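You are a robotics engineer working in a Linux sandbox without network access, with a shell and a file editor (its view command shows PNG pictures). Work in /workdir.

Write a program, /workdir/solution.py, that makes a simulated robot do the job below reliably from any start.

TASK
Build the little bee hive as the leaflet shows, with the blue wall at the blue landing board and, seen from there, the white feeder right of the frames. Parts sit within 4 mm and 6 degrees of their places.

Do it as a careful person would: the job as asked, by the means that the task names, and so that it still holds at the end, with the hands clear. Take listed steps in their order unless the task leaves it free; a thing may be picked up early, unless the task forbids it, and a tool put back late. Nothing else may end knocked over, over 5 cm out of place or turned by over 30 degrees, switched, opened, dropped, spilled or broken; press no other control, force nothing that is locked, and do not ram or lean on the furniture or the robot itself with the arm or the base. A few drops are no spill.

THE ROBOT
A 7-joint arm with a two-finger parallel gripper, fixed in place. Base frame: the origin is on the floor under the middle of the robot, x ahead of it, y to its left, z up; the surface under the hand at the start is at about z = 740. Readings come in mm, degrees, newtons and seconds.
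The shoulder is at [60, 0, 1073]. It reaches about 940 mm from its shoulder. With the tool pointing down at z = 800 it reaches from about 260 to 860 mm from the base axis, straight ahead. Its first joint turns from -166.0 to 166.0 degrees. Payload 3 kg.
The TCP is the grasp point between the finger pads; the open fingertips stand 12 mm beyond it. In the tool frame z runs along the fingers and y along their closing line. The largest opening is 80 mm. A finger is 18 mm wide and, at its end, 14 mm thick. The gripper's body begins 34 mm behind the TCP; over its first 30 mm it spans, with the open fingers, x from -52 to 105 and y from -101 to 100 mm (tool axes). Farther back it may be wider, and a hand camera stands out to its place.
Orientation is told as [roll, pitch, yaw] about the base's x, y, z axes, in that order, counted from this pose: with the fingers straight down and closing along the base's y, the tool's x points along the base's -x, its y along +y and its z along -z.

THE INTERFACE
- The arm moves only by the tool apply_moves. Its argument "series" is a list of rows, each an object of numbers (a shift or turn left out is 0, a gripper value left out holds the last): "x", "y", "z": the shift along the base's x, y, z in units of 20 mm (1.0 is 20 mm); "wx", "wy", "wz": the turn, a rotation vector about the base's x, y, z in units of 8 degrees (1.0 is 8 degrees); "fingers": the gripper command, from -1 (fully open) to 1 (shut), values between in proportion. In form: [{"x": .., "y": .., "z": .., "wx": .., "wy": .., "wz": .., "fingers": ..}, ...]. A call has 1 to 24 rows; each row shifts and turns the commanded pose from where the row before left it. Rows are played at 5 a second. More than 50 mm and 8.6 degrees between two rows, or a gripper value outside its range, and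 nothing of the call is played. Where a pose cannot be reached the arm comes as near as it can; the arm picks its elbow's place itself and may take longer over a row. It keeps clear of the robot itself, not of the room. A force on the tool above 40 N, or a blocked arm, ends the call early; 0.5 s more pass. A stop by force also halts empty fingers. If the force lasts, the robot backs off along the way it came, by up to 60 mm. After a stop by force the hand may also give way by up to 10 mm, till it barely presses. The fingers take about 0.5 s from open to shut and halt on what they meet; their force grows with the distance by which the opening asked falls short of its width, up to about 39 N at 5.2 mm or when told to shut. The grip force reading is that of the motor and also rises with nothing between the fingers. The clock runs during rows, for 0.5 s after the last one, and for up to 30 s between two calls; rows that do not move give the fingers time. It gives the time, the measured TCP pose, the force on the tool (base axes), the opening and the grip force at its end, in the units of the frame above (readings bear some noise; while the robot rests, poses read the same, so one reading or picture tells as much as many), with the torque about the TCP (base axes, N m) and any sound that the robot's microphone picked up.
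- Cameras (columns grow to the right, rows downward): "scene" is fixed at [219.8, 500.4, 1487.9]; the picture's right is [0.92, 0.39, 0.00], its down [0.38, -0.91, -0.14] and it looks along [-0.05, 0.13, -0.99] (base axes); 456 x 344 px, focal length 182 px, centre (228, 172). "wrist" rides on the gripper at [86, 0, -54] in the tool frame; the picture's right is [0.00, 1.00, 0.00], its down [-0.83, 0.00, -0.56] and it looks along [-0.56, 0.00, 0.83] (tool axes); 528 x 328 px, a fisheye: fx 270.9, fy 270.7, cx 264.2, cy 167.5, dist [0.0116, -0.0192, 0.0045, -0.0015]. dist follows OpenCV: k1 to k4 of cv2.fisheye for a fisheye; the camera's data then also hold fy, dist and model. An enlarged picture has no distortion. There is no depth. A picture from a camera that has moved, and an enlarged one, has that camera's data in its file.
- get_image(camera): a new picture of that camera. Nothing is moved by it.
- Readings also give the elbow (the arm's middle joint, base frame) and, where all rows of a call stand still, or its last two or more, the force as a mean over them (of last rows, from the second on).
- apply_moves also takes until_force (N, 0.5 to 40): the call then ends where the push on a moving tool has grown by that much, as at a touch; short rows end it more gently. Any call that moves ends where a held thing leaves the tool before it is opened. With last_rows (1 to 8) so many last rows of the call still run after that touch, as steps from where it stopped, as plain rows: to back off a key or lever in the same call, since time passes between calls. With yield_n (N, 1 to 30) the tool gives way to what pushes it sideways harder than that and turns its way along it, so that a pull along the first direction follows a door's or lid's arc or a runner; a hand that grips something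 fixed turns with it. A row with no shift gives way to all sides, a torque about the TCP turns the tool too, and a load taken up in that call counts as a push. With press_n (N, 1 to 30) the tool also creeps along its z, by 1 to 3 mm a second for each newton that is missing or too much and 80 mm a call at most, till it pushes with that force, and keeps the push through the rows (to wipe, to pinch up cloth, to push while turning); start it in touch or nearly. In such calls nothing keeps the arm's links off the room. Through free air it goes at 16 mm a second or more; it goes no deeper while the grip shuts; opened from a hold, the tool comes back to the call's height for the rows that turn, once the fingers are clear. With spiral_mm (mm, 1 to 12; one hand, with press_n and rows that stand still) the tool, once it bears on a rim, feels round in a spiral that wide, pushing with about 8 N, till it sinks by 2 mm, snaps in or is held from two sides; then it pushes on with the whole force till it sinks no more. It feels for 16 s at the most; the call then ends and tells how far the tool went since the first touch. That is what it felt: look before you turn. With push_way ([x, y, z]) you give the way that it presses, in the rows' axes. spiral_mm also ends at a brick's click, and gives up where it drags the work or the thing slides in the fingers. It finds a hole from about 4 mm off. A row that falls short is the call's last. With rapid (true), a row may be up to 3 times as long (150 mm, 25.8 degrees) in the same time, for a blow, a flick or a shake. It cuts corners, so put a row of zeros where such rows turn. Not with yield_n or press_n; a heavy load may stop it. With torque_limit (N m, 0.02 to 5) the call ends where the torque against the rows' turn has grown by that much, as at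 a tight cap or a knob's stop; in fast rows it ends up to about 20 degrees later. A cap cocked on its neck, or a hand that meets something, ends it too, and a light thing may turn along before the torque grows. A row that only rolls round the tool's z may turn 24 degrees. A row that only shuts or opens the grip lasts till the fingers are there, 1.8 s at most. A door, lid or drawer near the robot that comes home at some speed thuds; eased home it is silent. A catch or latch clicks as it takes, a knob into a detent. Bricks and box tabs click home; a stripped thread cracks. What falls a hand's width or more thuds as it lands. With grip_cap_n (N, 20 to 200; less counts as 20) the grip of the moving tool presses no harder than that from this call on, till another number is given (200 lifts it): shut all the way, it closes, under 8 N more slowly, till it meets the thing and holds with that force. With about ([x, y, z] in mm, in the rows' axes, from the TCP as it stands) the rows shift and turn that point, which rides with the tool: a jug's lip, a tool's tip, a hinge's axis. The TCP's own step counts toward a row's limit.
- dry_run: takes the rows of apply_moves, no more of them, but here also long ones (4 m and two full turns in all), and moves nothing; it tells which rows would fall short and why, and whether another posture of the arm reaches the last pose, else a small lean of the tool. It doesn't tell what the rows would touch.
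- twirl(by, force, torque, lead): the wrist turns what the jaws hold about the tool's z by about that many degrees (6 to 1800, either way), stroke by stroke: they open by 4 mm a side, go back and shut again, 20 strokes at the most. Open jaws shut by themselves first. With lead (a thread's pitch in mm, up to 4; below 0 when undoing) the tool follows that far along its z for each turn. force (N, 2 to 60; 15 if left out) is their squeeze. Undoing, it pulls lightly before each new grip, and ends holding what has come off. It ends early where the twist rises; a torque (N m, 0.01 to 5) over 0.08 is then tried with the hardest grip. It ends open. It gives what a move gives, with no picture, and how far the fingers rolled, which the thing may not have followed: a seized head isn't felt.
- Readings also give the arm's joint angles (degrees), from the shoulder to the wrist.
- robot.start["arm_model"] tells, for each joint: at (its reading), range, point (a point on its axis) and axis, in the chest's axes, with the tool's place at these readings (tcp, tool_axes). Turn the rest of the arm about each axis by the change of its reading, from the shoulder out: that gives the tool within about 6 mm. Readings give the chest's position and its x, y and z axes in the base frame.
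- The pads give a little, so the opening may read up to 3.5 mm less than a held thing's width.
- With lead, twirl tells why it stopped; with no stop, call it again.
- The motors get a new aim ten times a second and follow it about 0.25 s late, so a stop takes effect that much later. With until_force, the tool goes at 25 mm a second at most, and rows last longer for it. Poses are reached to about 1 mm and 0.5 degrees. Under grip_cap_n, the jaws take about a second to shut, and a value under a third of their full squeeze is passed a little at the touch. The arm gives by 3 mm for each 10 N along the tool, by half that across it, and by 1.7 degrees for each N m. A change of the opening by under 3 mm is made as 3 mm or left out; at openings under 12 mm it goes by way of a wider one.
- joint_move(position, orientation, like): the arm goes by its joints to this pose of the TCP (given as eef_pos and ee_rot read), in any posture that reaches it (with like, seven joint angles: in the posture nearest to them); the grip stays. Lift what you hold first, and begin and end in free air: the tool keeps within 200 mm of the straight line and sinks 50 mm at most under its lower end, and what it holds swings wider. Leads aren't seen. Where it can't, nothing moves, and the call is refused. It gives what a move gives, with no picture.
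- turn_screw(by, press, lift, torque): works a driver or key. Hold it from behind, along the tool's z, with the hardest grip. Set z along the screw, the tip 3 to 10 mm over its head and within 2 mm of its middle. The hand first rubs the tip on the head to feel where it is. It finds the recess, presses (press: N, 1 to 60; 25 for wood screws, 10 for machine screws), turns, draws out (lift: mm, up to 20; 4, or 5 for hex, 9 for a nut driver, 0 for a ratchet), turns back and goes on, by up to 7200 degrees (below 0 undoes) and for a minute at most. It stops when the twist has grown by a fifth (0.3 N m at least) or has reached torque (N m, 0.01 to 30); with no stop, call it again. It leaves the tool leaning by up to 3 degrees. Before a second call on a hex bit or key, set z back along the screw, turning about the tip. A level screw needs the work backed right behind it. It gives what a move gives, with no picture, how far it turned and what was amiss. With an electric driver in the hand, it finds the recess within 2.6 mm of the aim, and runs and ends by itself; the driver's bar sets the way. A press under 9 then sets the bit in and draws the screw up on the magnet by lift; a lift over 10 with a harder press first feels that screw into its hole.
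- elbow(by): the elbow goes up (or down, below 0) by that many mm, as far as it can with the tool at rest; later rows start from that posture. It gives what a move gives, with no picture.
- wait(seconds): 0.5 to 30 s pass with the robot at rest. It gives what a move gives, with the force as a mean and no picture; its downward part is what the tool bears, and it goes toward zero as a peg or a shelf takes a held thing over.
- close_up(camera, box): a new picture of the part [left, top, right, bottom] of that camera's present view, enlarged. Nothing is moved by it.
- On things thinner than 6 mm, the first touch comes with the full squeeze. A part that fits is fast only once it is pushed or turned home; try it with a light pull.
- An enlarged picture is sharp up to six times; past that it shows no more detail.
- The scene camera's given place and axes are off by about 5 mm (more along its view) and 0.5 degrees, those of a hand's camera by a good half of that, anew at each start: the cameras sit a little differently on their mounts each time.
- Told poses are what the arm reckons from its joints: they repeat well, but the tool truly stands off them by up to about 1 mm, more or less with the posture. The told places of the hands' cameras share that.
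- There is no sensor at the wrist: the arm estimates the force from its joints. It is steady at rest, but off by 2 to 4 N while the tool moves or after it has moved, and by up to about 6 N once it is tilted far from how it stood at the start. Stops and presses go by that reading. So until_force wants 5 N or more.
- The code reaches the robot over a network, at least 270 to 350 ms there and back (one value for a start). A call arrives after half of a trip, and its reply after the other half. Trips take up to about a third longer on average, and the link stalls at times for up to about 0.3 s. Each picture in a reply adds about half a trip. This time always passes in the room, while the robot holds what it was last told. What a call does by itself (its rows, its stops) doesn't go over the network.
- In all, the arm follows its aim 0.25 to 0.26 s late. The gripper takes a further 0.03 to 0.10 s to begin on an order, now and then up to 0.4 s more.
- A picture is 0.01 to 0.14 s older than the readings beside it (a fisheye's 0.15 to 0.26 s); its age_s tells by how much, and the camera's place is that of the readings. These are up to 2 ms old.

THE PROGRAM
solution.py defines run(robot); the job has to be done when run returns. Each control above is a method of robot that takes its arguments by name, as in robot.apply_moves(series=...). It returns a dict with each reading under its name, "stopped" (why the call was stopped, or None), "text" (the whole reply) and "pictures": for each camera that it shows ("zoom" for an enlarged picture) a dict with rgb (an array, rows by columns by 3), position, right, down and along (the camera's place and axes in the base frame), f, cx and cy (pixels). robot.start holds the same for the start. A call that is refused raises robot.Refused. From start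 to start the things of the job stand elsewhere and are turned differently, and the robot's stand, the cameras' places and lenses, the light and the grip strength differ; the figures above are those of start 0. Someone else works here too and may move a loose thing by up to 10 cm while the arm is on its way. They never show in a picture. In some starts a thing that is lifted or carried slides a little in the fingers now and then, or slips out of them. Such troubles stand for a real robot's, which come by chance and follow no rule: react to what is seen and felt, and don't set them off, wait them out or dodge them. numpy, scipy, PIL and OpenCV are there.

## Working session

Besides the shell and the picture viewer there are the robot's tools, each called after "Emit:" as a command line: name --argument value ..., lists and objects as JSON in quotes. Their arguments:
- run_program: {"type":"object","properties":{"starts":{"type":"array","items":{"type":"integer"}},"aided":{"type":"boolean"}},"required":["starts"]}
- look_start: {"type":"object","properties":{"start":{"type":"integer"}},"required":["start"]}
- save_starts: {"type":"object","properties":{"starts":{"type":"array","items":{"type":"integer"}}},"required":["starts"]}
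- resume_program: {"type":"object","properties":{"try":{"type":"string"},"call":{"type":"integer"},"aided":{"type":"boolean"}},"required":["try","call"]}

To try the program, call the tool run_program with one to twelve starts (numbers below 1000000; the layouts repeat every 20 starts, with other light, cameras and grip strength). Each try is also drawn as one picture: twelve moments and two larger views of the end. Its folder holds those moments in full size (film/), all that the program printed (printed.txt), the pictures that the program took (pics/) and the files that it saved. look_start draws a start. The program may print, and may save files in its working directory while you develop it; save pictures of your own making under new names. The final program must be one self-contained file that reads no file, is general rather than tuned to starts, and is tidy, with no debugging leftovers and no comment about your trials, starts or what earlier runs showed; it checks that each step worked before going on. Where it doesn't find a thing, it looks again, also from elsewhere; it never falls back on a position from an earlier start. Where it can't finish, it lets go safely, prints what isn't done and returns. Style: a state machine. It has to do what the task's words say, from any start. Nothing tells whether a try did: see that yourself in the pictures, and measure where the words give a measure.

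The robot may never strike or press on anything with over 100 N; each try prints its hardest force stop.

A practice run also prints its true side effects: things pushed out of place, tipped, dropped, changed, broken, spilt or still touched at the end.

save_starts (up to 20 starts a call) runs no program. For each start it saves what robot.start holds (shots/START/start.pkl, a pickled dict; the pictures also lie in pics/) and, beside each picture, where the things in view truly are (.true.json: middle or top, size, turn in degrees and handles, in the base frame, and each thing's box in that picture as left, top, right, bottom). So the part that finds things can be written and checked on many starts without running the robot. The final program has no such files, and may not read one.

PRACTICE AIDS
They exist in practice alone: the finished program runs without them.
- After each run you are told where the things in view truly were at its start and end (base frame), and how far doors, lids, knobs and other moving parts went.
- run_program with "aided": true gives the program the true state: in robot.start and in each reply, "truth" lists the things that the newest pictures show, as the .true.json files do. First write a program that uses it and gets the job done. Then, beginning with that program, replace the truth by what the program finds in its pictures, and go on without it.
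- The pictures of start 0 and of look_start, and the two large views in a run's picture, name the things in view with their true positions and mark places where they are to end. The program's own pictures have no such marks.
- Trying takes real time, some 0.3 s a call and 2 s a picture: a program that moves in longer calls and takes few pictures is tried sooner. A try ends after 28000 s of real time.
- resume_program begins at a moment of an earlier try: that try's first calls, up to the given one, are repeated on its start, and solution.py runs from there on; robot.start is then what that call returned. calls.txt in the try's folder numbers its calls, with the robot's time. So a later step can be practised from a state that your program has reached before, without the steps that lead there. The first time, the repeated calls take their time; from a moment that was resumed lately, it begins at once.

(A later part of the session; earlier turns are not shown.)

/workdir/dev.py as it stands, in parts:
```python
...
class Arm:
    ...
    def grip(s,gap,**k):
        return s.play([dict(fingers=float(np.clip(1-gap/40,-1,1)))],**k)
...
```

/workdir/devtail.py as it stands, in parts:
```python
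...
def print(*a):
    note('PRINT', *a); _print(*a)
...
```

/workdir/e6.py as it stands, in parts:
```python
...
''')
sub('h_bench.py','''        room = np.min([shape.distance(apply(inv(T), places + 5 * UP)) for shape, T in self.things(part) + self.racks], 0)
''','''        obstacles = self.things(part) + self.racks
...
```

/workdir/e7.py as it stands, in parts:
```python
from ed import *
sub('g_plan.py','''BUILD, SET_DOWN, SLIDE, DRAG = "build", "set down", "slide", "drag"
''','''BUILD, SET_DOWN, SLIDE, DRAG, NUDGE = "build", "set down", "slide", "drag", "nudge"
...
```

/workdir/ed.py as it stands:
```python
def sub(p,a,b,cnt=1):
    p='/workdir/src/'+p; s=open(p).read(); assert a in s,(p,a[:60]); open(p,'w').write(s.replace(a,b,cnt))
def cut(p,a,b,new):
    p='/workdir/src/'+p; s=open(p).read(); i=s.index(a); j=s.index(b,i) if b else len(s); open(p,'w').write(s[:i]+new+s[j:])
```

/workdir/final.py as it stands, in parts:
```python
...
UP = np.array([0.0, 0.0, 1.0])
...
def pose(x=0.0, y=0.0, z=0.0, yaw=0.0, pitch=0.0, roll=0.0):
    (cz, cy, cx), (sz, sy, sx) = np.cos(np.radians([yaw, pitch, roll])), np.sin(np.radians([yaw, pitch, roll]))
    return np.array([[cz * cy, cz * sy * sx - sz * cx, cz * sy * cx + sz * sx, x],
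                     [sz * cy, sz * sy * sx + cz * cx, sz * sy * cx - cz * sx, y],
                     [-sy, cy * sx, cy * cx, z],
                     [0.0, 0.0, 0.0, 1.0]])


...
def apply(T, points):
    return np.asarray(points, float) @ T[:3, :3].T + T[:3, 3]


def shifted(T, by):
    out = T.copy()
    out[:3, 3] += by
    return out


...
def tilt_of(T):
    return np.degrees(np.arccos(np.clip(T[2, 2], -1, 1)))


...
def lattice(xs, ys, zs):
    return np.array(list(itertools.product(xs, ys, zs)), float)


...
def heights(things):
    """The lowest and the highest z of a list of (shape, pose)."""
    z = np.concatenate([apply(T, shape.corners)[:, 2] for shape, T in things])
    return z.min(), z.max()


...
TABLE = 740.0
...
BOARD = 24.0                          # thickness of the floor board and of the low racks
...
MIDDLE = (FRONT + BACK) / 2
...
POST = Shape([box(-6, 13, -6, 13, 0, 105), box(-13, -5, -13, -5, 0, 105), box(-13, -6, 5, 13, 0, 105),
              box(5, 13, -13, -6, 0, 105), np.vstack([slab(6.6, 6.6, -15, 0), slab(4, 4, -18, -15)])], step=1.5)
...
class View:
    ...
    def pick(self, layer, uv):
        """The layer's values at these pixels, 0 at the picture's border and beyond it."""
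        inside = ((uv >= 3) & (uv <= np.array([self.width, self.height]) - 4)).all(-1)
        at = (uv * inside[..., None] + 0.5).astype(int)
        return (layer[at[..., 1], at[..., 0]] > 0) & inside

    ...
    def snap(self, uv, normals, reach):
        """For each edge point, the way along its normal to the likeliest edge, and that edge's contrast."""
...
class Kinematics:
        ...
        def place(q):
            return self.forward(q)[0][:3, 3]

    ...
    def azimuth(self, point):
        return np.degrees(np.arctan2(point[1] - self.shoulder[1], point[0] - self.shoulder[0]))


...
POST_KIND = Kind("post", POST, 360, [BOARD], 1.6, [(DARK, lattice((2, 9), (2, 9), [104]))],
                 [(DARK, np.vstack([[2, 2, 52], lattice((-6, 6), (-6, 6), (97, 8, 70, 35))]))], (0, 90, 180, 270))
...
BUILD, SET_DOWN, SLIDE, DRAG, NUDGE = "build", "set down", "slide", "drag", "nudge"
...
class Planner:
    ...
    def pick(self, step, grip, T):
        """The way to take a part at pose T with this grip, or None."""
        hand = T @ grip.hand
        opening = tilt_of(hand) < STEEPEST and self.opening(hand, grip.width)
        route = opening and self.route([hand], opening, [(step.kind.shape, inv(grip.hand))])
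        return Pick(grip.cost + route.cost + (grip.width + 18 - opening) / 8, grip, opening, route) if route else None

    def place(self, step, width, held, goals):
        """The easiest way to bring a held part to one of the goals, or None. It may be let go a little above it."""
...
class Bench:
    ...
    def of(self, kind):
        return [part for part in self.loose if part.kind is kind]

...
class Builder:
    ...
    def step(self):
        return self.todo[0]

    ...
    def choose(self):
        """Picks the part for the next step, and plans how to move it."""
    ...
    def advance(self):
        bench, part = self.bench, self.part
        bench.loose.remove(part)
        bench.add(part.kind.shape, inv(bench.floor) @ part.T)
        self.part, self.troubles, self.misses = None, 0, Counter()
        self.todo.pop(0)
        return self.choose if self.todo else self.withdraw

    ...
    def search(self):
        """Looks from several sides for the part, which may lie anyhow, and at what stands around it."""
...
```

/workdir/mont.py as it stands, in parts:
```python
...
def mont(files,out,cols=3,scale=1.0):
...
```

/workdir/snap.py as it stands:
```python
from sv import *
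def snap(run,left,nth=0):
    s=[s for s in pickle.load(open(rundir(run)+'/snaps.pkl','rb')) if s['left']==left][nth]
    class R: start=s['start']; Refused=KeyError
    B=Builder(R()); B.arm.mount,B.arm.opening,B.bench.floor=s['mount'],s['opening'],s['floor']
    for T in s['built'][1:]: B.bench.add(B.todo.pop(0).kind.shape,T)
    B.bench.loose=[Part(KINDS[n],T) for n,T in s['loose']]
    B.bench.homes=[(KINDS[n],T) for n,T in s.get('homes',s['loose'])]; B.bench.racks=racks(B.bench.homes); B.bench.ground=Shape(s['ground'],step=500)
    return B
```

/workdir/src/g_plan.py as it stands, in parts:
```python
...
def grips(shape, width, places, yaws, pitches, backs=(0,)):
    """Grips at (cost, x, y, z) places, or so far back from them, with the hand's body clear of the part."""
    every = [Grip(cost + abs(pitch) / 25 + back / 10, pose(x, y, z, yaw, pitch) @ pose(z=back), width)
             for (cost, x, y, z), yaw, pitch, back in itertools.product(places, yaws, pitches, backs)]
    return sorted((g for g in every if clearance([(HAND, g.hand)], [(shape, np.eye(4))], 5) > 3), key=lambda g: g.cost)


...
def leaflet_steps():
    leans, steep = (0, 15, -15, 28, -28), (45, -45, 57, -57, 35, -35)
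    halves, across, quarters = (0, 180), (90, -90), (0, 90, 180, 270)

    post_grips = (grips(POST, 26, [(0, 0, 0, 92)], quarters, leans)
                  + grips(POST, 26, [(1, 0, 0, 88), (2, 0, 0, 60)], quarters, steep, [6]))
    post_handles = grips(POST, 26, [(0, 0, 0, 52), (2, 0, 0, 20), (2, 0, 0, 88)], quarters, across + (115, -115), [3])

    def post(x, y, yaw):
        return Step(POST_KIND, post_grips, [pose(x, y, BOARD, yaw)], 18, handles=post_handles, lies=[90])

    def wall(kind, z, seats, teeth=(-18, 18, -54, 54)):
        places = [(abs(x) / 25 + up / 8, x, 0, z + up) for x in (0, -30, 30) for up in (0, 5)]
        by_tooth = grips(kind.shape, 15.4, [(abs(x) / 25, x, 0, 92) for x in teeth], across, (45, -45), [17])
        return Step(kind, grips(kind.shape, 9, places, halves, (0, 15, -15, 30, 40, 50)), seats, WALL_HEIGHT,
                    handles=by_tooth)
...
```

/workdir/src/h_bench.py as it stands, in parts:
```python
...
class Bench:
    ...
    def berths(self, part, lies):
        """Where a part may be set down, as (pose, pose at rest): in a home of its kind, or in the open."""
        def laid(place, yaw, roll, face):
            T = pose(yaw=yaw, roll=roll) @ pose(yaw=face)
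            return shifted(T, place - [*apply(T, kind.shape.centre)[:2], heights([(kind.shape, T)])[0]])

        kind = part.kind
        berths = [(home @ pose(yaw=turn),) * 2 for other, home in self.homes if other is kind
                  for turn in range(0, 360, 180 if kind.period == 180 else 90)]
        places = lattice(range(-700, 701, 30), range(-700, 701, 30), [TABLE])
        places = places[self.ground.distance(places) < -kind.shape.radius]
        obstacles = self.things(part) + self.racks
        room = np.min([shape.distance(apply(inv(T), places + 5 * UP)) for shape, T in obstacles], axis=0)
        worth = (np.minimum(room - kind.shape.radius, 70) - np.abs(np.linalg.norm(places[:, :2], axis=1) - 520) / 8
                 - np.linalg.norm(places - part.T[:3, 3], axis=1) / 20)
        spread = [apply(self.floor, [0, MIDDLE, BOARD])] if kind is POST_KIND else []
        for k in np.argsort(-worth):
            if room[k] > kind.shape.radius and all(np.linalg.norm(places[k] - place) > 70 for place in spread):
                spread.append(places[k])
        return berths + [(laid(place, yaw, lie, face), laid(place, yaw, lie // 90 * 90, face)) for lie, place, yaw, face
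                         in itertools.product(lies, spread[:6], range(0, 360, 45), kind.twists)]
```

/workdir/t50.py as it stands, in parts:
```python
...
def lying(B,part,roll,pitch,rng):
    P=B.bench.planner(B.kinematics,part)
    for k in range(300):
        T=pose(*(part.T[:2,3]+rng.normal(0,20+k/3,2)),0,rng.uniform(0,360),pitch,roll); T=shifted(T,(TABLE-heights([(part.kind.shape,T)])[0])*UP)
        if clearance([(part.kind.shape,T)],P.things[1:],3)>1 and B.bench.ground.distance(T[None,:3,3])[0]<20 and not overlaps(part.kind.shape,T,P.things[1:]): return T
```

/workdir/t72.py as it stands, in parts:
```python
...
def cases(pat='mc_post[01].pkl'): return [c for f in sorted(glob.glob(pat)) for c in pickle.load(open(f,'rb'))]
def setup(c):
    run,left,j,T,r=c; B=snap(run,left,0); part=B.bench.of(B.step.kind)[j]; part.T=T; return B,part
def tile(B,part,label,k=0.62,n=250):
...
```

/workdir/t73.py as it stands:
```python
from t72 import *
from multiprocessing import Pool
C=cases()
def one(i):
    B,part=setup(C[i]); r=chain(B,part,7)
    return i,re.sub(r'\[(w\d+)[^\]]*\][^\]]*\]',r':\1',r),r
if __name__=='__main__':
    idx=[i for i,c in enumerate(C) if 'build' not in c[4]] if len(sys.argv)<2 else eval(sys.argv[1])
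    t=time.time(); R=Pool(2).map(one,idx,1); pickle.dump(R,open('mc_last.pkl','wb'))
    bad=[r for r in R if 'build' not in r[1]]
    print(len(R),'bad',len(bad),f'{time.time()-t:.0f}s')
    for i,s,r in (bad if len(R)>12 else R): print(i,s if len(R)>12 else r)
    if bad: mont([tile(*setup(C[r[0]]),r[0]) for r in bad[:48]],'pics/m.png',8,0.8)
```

View /workdir/pics/m.png

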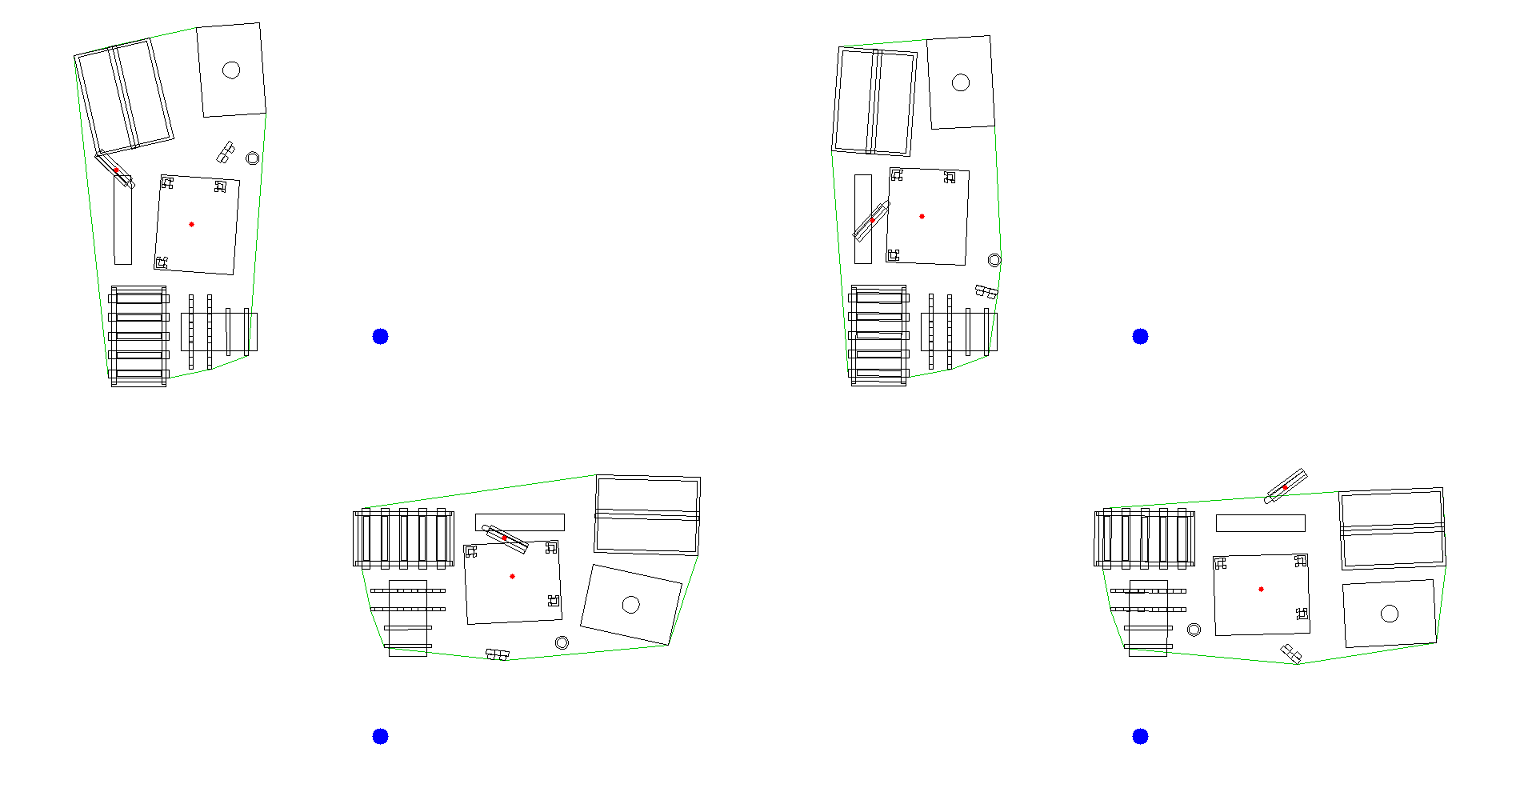

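```bash
cd /workdir && cp -r src src_036 && python - <<'EOF'
from ed import *
sub('g_plan.py','''    post_handles = grips(POST, 26, [(0, 0, 0, 52), (2, 0, 0, 20), (2, 0, 0, 88)], quarters, across + (115, -115), [3])
''','''    post_handles = grips(POST, 26, [(abs(z - 52) / 18, 0, 0, z) for z in (8, 28, 52, 76, 97)], quarters,
                         [side * pitch for pitch in (70, 90, 105, 120, 135, 145) for side in (-1, 1)], [3])
''')
sub('h_bench.py','''        spread = [apply(self.floor, [0, MIDDLE, BOARD])] if kind is POST_KIND else []
''','''        spread = list(apply(self.floor, lattice((0, -35), (-50, -20, MIDDLE), [BOARD]))) * (kind is POST_KIND)
''')
EOF
OMP_NUM_THREADS=1 python t73.py
```

```text
68 bad 41 208s
5 NONE 8s
8 NONE 4s
16 NONE 2s
17 NONE 2s
20 NONE 5s
21 NONE 2s
25 NONE 3s
28 NONE 4s
32 NONE 2s
33 NONE 3s
36 NONE 6s
41 NONE 2s
44 NONE 3s
45 NONE 4s
46 NONE 2s
49 NONE 3s
57 NONE 3s
58 NONE 5s
66 NONE 7s
75 NONE 4s
77 NONE 5s
83 NONE 2s
85 NONE 3s
88 NONE 7s
89 NONE 2s
91 NONE 10s
96 NONE 4s
101 NONE 4s
117 NONE 4s
118 NONE 3s
120 NONE 3s
124 NONE 1s
128 NONE 3s
129 NONE 2s
131 NONE 1s
132 NONE 5s
134 NONE 5s
140 NONE 4s
144 NONE 2s
147 NONE 10s
150 NONE 2s
```

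View /workdir/pics/m.png

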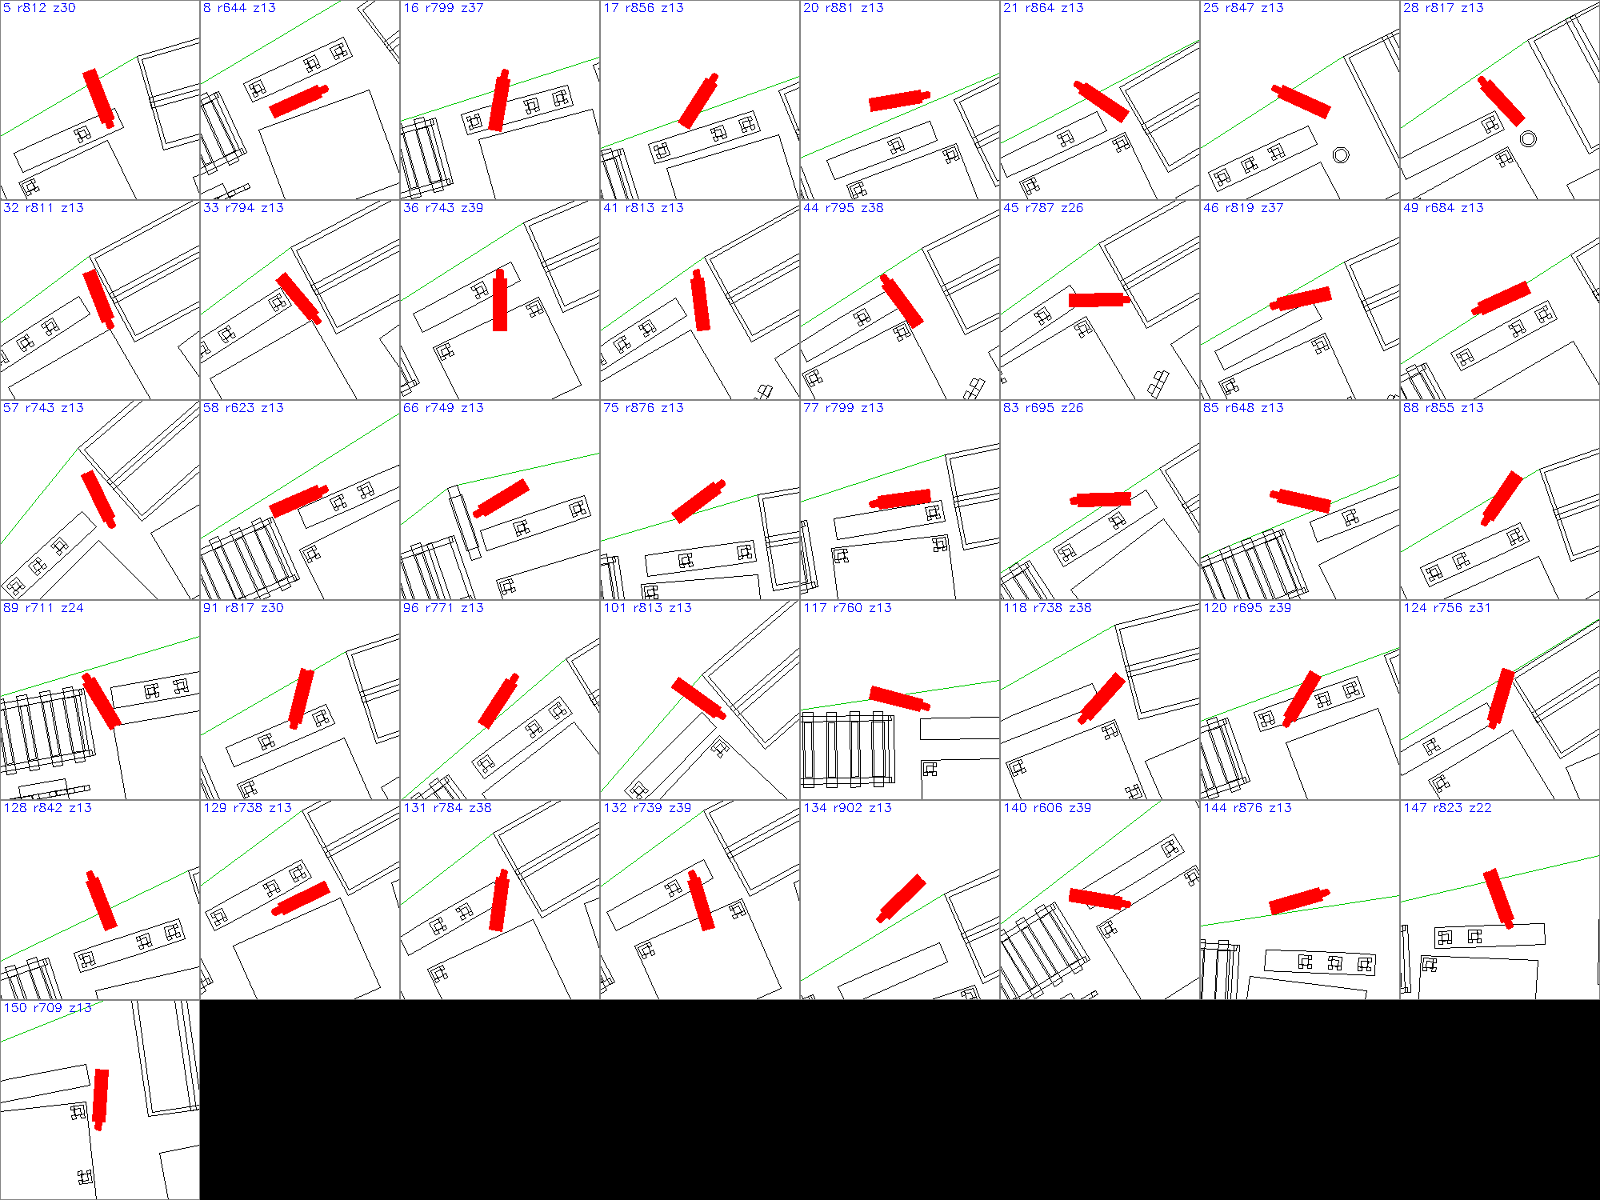

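```bash
cd /workdir && cat > t73.py <<'EOF'
from t72 import *
from multiprocessing import Pool
import io,contextlib
C=cases(os.environ.get('PAT','mc_post[01].pkl')) if (os:=__import__('os')) else None
def story(B,part,n=12):
    out=[]; part.fallen=True; t=time.time()
    for _ in range(n):
        try: B.choose()
        except Trouble: out.append('NONE'); break
        r,p=B.plan,B.part
        out.append(('' if p is part else '+')+f"{r.purpose}:t{tilt_of(p.T@r.pick.grip.hand):.0f}")
        p.T=r.place.goal
        if r.purpose==BUILD:
            B.advance()
            if p is part: break
        elif r.purpose==SET_DOWN:
            a=tilt_of(p.T); b={25:0,20:0,125:90,115:90}.get(round(a),a); U=p.T@pose(roll=b-a); p.T=shifted(U,(TABLE-heights([(p.kind.shape,U)])[0])*UP) if a!=b else p.T
    return ' '.join(out)+f' {time.time()-t:.0f}s'
def one(i):
    B,part=setup(C[i]); r=story(B,part)
    return i,r,tile(B,part,i)
if __name__=='__main__':
    idx=[i for i,c in enumerate(C) if 'build' not in c[4]] if len(sys.argv)<2 else eval(sys.argv[1])
    t=time.time(); R=Pool(2).map(one,idx,1); pickle.dump(R,open('mc_last.pkl','wb'))
    bad=[r for r in R if not re.search(r'(^| )build',r[1])]
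    print(len(R),'bad',len(bad),f'{time.time()-t:.0f}s',[r[0] for r in bad])
    for i,s,_ in (bad if len(R)>12 else R): print(i,s)
    if bad: mont([r[2] for r in bad[:48]],'pics/m.png',8,0.8)
EOF
OMP_NUM_THREADS=1 python t73.py "[5,8,16,17,20,21,25,28,32,33,36,41,44,45,46,49,57,58,66,75,77,83,85,88,89,91,96,101,117,118,120,124,128,129,131,132,134,140,144,147,150]"
```

```text
41 bad 23 130s [8, 17, 20, 21, 25, 28, 32, 33, 41, 45, 46, 57, 75, 77, 89, 101, 117, 118, 124, 129, 134, 144, 150]
8 +build:t0 +build:t0 +build:t0 NONE 9s
17 +build:t0 +build:t0 +build:t15 NONE 7s
20 +build:t0 NONE 5s
21 +build:t0 NONE 3s
25 +build:t0 +build:t0 +build:t0 NONE 8s
28 +build:t0 NONE 4s
32 +build:t0 +build:t0 +build:t0 NONE 5s
33 +build:t0 +build:t0 +build:t0 NONE 6s
41 +build:t0 +build:t0 +build:t0 NONE 5s
45 +build:t0 NONE 3s
46 NONE 1s
57 +build:t0 +build:t0 +build:t0 NONE 10s
75 +build:t0 +build:t0 NONE 8s
77 +build:t0 NONE 6s
89 +build:t0 +build:t0 +build:t0 NONE 4s
101 +build:t0 NONE 4s
117 +build:t0 NONE 5s
118 NONE 3s
124 +build:t0 NONE 2s
129 +build:t0 +build:t0 +build:t0 NONE 6s
134 NONE 4s
144 +build:t0 +build:t0 +build:t0 NONE 16s
150 NONE 2s
```

View /workdir/pics/m.png

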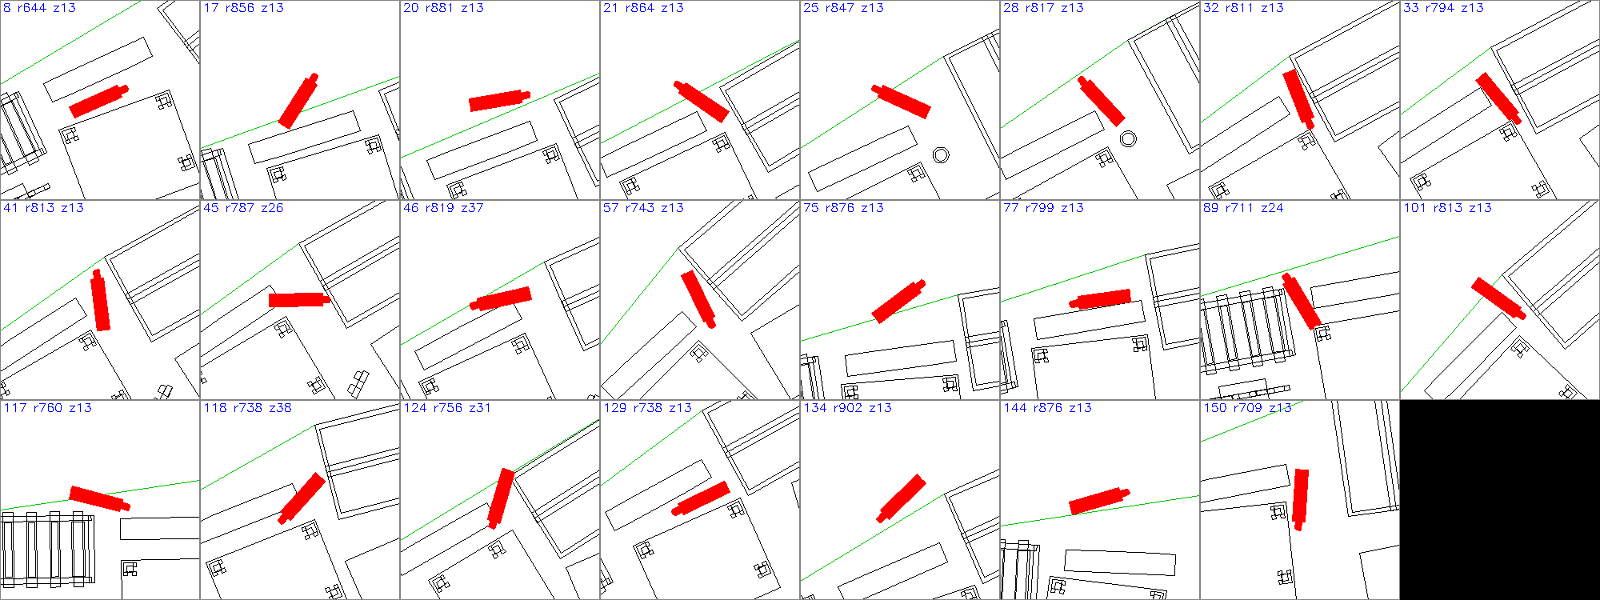

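```bash
cd /workdir && cat > t75.py <<'EOF'
from t50 import *
name,left,lies=sys.argv[1],int(sys.argv[2]),eval(sys.argv[3])
runs=[r.split('/')[-1] for r in sorted(glob.glob('runs/031_*'))+sorted(glob.glob('runs/025_start6[1-8]'))]
out=[]
for run in runs:
  for roll,pitch in lies:
    try: B=snap(run,left,0)
    except IndexError: continue
    rng=np.random.default_rng(int(run.split('start')[1])*1000+int(roll)+7*pitch); part=B.bench.of(B.step.kind)[0]
    part.T=shifted(part.T,np.r_[rng.normal(0,45,2),0]); T=lying(B,part,roll,pitch,rng)
    if T is not None: out.append((run,left,0,T,''))
pickle.dump(out,open(f'mc_{name}.pkl','wb')); print(len(out))
EOF
python t75.py block 9 "[(0,0),(90,0),(180,0),(270,0),(0,90)]"; PAT=mc_block.pkl OMP_NUM_THREADS=1 timeout 560 python t73.py
```

```text
100
Still running in the background as job /tmp/bash_jobs.1000/0103d3aaf5f9 (pid 11656).
```

View /workdir/pics/m.png

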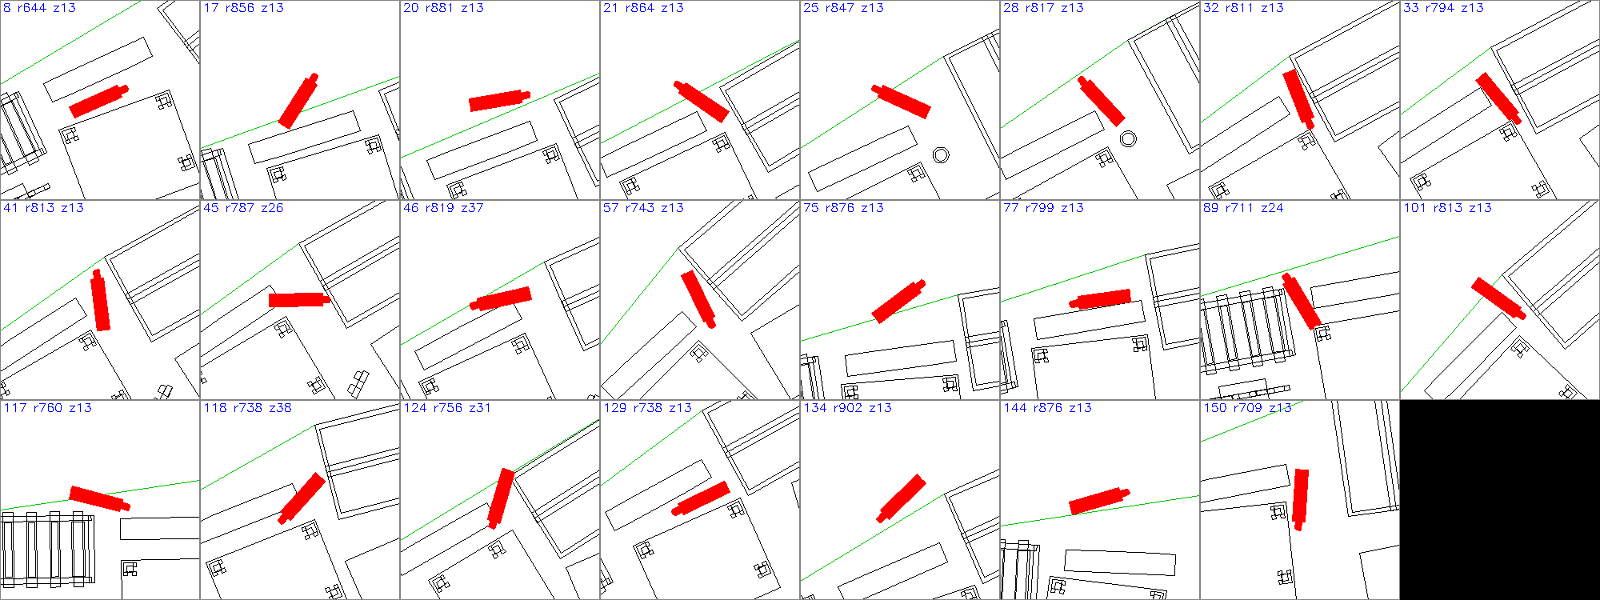

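```bash
cd /workdir && sleep 20; cat /tmp/bash_jobs.1000/0103d3aaf5f9/stdout; pgrep -f t73.py; pkill -f t73.py; (PAT=mc_block.pkl OMP_NUM_THREADS=1 python t73.py > mcb.txt 2>&1; echo done)
```

```text
100
11662
11663
11664
11665
Still running in the background as job /tmp/bash_jobs.1000/d90cb3b76068 (pid 11688).
```

```bash
cd /workdir && cat mcb.txt | cut -c1-170
```

```text
100 bad 32 604s [3, 4, 8, 9, 18, 19, 24, 28, 29, 33, 34, 38, 39, 44, 48, 49, 50, 54, 57, 58, 59, 64, 68, 73, 77, 78, 79, 83, 84, 93, 94, 99]
3 drag:t8 drag:t8 drag:t8 drag:t8 drag:t8 drag:t8 drag:t8 drag:t8 drag:t8 drag:t8 drag:t8 drag:t8 33s
4 NONE 1s
8 drag:t8 drag:t8 drag:t8 drag:t8 NONE 24s
9 drag:t8 NONE 4s
18 drag:t8 drag:t8 drag:t8 drag:t8 drag:t8 drag:t8 drag:t8 drag:t8 drag:t8 drag:t8 drag:t8 drag:t8 50s
19 drag:t8 NONE 4s
24 NONE 1s
28 NONE 3s
29 NONE 1s
33 drag:t8 drag:t8 drag:t8 drag:t8 drag:t8 drag:t8 drag:t8 drag:t8 drag:t8 drag:t8 drag:t8 drag:t8 44s
34 NONE 1s
38 drag:t8 drag:t8 drag:t8 drag:t8 drag:t8 drag:t8 drag:t8 drag:t8 drag:t8 drag:t8 drag:t8 drag:t8 44s
39 drag:t8 NONE 3s
44 drag:t8 NONE 2s
48 drag:t8 drag:t8 drag:t8 drag:t8 drag:t8 drag:t8 drag:t8 drag:t8 drag:t8 drag:t8 drag:t8 drag:t8 38s
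49 drag:t8 NONE 3s
50 NONE 5s
54 NONE 3s
57 NONE 2s
58 drag:t8 drag:t8 drag:t8 drag:t8 NONE 24s
59 NONE 1s
64 NONE 1s
68 drag:t8 drag:t8 drag:t8 drag:t8 drag:t8 drag:t8 drag:t8 drag:t8 drag:t8 drag:t8 drag:t8 drag:t8 56s
73 NONE 5s
77 set down:t0 drag:t8 NONE 16s
78 NONE 6s
79 NONE 1s
83 drag:t8 drag:t8 NONE 14s
84 drag:t8 NONE 2s
93 drag:t8 drag:t8 drag:t8 drag:t8 drag:t8 drag:t8 NONE 30s
94 drag:t8 NONE 3s
99 NONE 3s
```

View /workdir/pics/m.png

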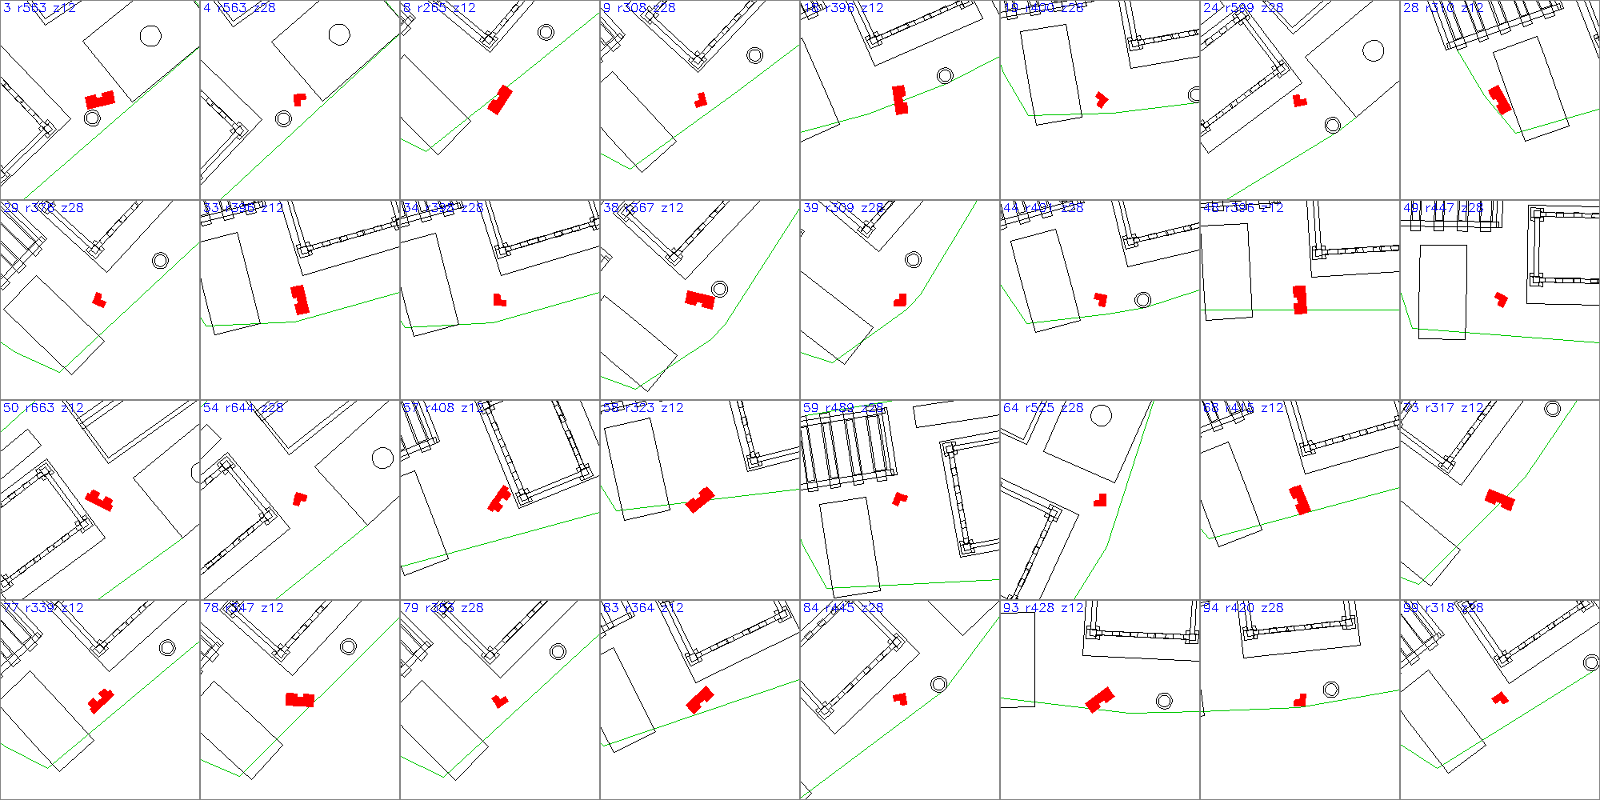

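```bash
cd /workdir && python t75.py block 9 "[(232,0)]"; PAT=mc_block.pkl OMP_NUM_THREADS=1 timeout 250 python t73.py | cut -c1-170; cp pics/m.png pics/m1.png; python t75.py plug 2 "[(0,0),(74,0),(180,0)]"; PAT=mc_plug.pkl OMP_NUM_THREADS=1 timeout 300 python t73.py | cut -c1-170
```

```text
20
20 bad 4 208s [1, 2, 9, 15]
1 drag:t8 drag:t8 NONE 9s
2 drag:t8 NONE 4s
9 set down:t7 drag:t8 drag:t8 drag:t8 drag:t8 drag:t8 drag:t8 drag:t8 drag:t8 drag:t8 drag:t8 drag:t8 33s
15 set down:t7 drag:t8 NONE 8s
57
57 bad 7 130s [5, 19, 29, 33, 35, 44, 53]
5 NONE 2s
19 NONE 3s
29 drag:t8 NONE 2s
33 NONE 12s
35 NONE 1s
44 NONE 1s
53 NONE 1s
```

```bash
cd /workdir && python -c "
import cv2,numpy as np
a=cv2.imread('pics/m1.png');b=cv2.imread('pics/m.png');w=max(a.shape[1],b.shape[1])
cv2.imwrite('pics/m.png',np.vstack([np.pad(x,((0,0),(0,w-x.shape[1]),(0,0))) for x in (a,b)]))"; cat x_drop.py; grep -n "Kind(" -A1 src/f_find.py | cut -c1-160
```

```text
def experiment(B):
    rng = np.random.default_rng(SEED); steps = list(B.todo); arm = B.arm
    note("STATE", "x")
    for kind in [POST_KIND, WALLS[rng.integers(3)], (FRAME_KIND, FRAME_KIND, FEEDER_KIND)[rng.integers(3)], BLOCK_KIND, PLUG_KIND]:
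        if not B.bench.of(kind): continue
        step = next(s for s in steps if s.kind is kind); B.todo = steps[steps.index(step) if False else [s is step for s in steps].index(True):]
        parts = B.bench.of(kind); B.part = part = parts[rng.integers(len(parts))]; B.plan = B.direct_plan(part)
        if not B.plan: continue
        note("STATE", "approach")
        if B.approach() != B.grasp or B.grasp() != B.lift: continue
        hand, clear, top = B.plan.pick.route.path; k = rng.uniform(0.05, 0.9)
        arm.follow([shifted(arm.hand, 20 * UP)], 7.0); arm.follow([clear], 25.0)
        rows = [dict(r) for r in arm.rows(clear, top, 12.0, 7.0)]; rows[int(k * len(rows))]["fingers"] = 1 - (B.plan.pick.grip.width + 5) / 40
        arm.play(rows); arm.robot.wait(seconds=1.5); B.held = None
        part.T = between(clear, top, k) @ inv(B.plan.pick.grip.hand)
        note("STATE", "search"); arm.open_to(80)
        last = np.r_[apply(part.T, part.kind.shape.centre)[:2], TABLE + 60]
        views = B.pictures(last, 4, 170); t = time.process_time()
        rating, T = B.bench.seek(views, part, last, 210)
        print(kind.name, round(k, 2), _fmt(rating), *([] if T is None else [_fmt(apply(T, kind.shape.centre)), _fmt(tilt_of(T))]), round(time.process_time() - t))
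        if rating > 0.45: part.T = T
        else: B.bench.loose.remove(part)
        SHOTS[-1]['found'] = T; B.part = None
50:FLOOR_KIND = Kind("floor board", FLOOR, 360, [0], 7.0,
51-                  [(CEDAR, lattice((108, -108, -55, 0, 55), (0, -35, 45, 60), [BOARD])),
--
53:POST_KIND = Kind("post", POST, 360, [BOARD], 1.6, [(DARK, lattice((2, 9), (2, 9), [104]))],
54-                 [(DARK, np.vstack([[2, 2, 52], lattice((-6, 6), (-6, 6), (97, 8, 70, 35))]))], (0, 90, 180, 270))
55:END_KIND = Kind("end wall", END_WALL, 180, [6], 2.5, [(CEDAR, lattice((0, -28, 28, -55, 55), [0], [104]))],
56-                [(CEDAR, lattice((0, -50, 50), [0], (52, 10, 95)))])
57:BACK_KIND = Kind("notched wall", BACK_WALL, 180, [6], 2.5, [(CEDAR, TEETH)], [(CEDAR, LONG_WALL)])
58:BLUE_KIND = Kind("blue wall", BLUE_WALL, 180, [6], 2.5, [(BLUE, TEETH)], [(BLUE, LONG_WALL)])
59:BLOCK_KIND = Kind("entrance block", BLOCK, 360, [0], 2.0, [(YELLOW, lattice((0, -23, 23), [-6], [22]))],
60-                  [(YELLOW, np.vstack([lattice((0, -22, 22), [-6], (13, 19)), lattice((-15, 15), (-6, 5), [5])]))])
61:FRAME_KIND = Kind("frame", FRAME, 180, [101.4], 3.0, [(PINE, lattice((0, -35, 35, -70, 70), (-4, 4), [0]))],
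62-                  [(PINE, lattice((0, -35, 35, -68, 68), [0], [-5])), (COMB, lattice((0, -32, 32), [0], (-30, -66)))])
63:FEEDER_KIND = Kind("feeder", FEEDER, 180, [101.4, 87.5], 3.0, [(WHITE, lattice((-62, -71, 62, 71), (-4, 4), [0]))],
64-                   [(WHITE, np.vstack([lattice((-62, -69, 62, 69), [0], [-5]),
--
66:CROWN_KIND = Kind("crown board", CROWN, 180, [0], 6.0,
67-                  [(PINE, lattice((102, -102, -50, 50), (25, -25, -68, 68), [6.7]))])
68:PLUG_KIND = Kind("plug", PLUG, 0, [0], 2.0, [(RED, np.vstack([[0, 0, PLUG_TOP], ring(10, PLUG_TOP, 6)]))],
69-                 [(RED, np.vstack([[0, 0, 24], ring(10, 24, 6)]))])
70:ROOF_KIND = Kind("roof", ROOF, 180, [0], 7.0, [(GREEN, lattice((0, -60, 60, -118, 118), (-88, 88), [39])),
71-                                               (GREEN, lattice((0, -60, 60, -118, 118), [0], [RIDGE]))])
```

View /workdir/pics/m.png

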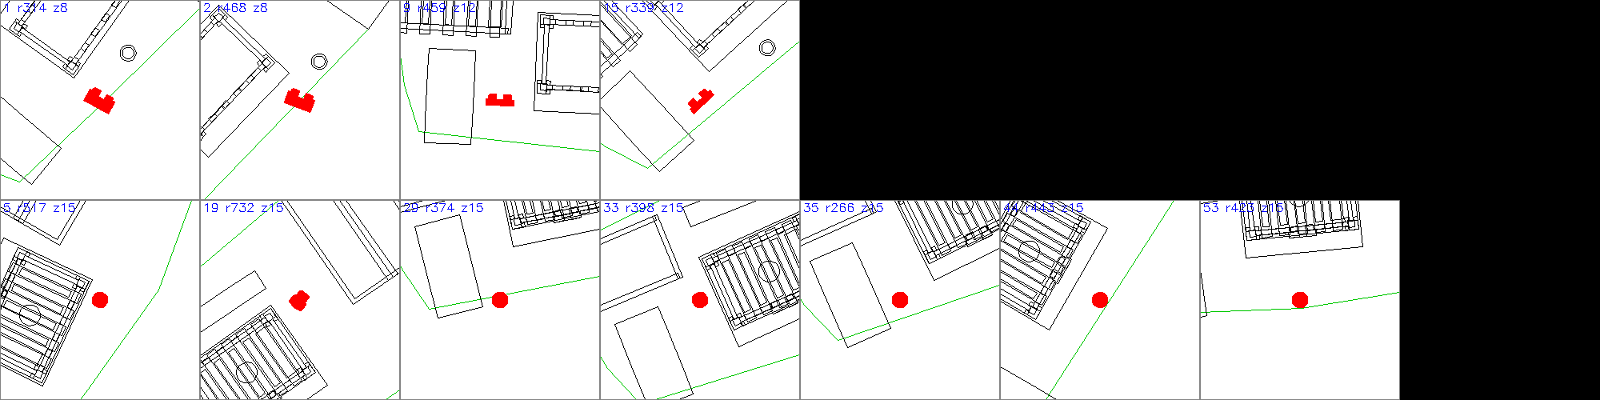

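```bash
cd /workdir && cat > t76.py <<'EOF'
import os; os.environ['PAT']='mc_plug.pkl'
from t73 import *
def one(i):
    s=''
    for a in (0,45,90,135):
        B,part=setup(C[i]); p=part.T[:3,3]; part.T=pose(*p,B.kinematics.azimuth(p)+a,0,180); r=story(B,part,6)
        s+=' | '+(str(len(re.findall(':',r))) if 'build' in r else '-')
    return i,s
for i,s in Pool(2).map(one,[i for i,c in enumerate(C) if tilt_of(c[3])>170],1): print(i,s)
EOF
OMP_NUM_THREADS=1 timeout 560 python t76.py
```

```text
2  | 3 | 3 | 3 | 4
5  | 3 | - | - | -
8  | 3 | 3 | 4 | 4
11  | 4 | - | - | -
14  | 4 | 4 | 4 | -
17  | 4 | 4 | 4 | -
20  | 3 | - | - | -
23  | 4 | 4 | 4 | -
26  | 3 | 4 | - | -
29  | 3 | 3 | - | 3
32  | 3 | 3 | 3 | 4
35  | - | - | - | -
38  | 3 | 3 | - | -
41  | 3 | 3 | 6 | 4
44  | 3 | 3 | - | -
47  | 3 | 3 | 3 | -
50  | 3 | 3 | 4 | 4
53  | 3 | 4 | - | -
56  | 3 | 3 | - | -
```

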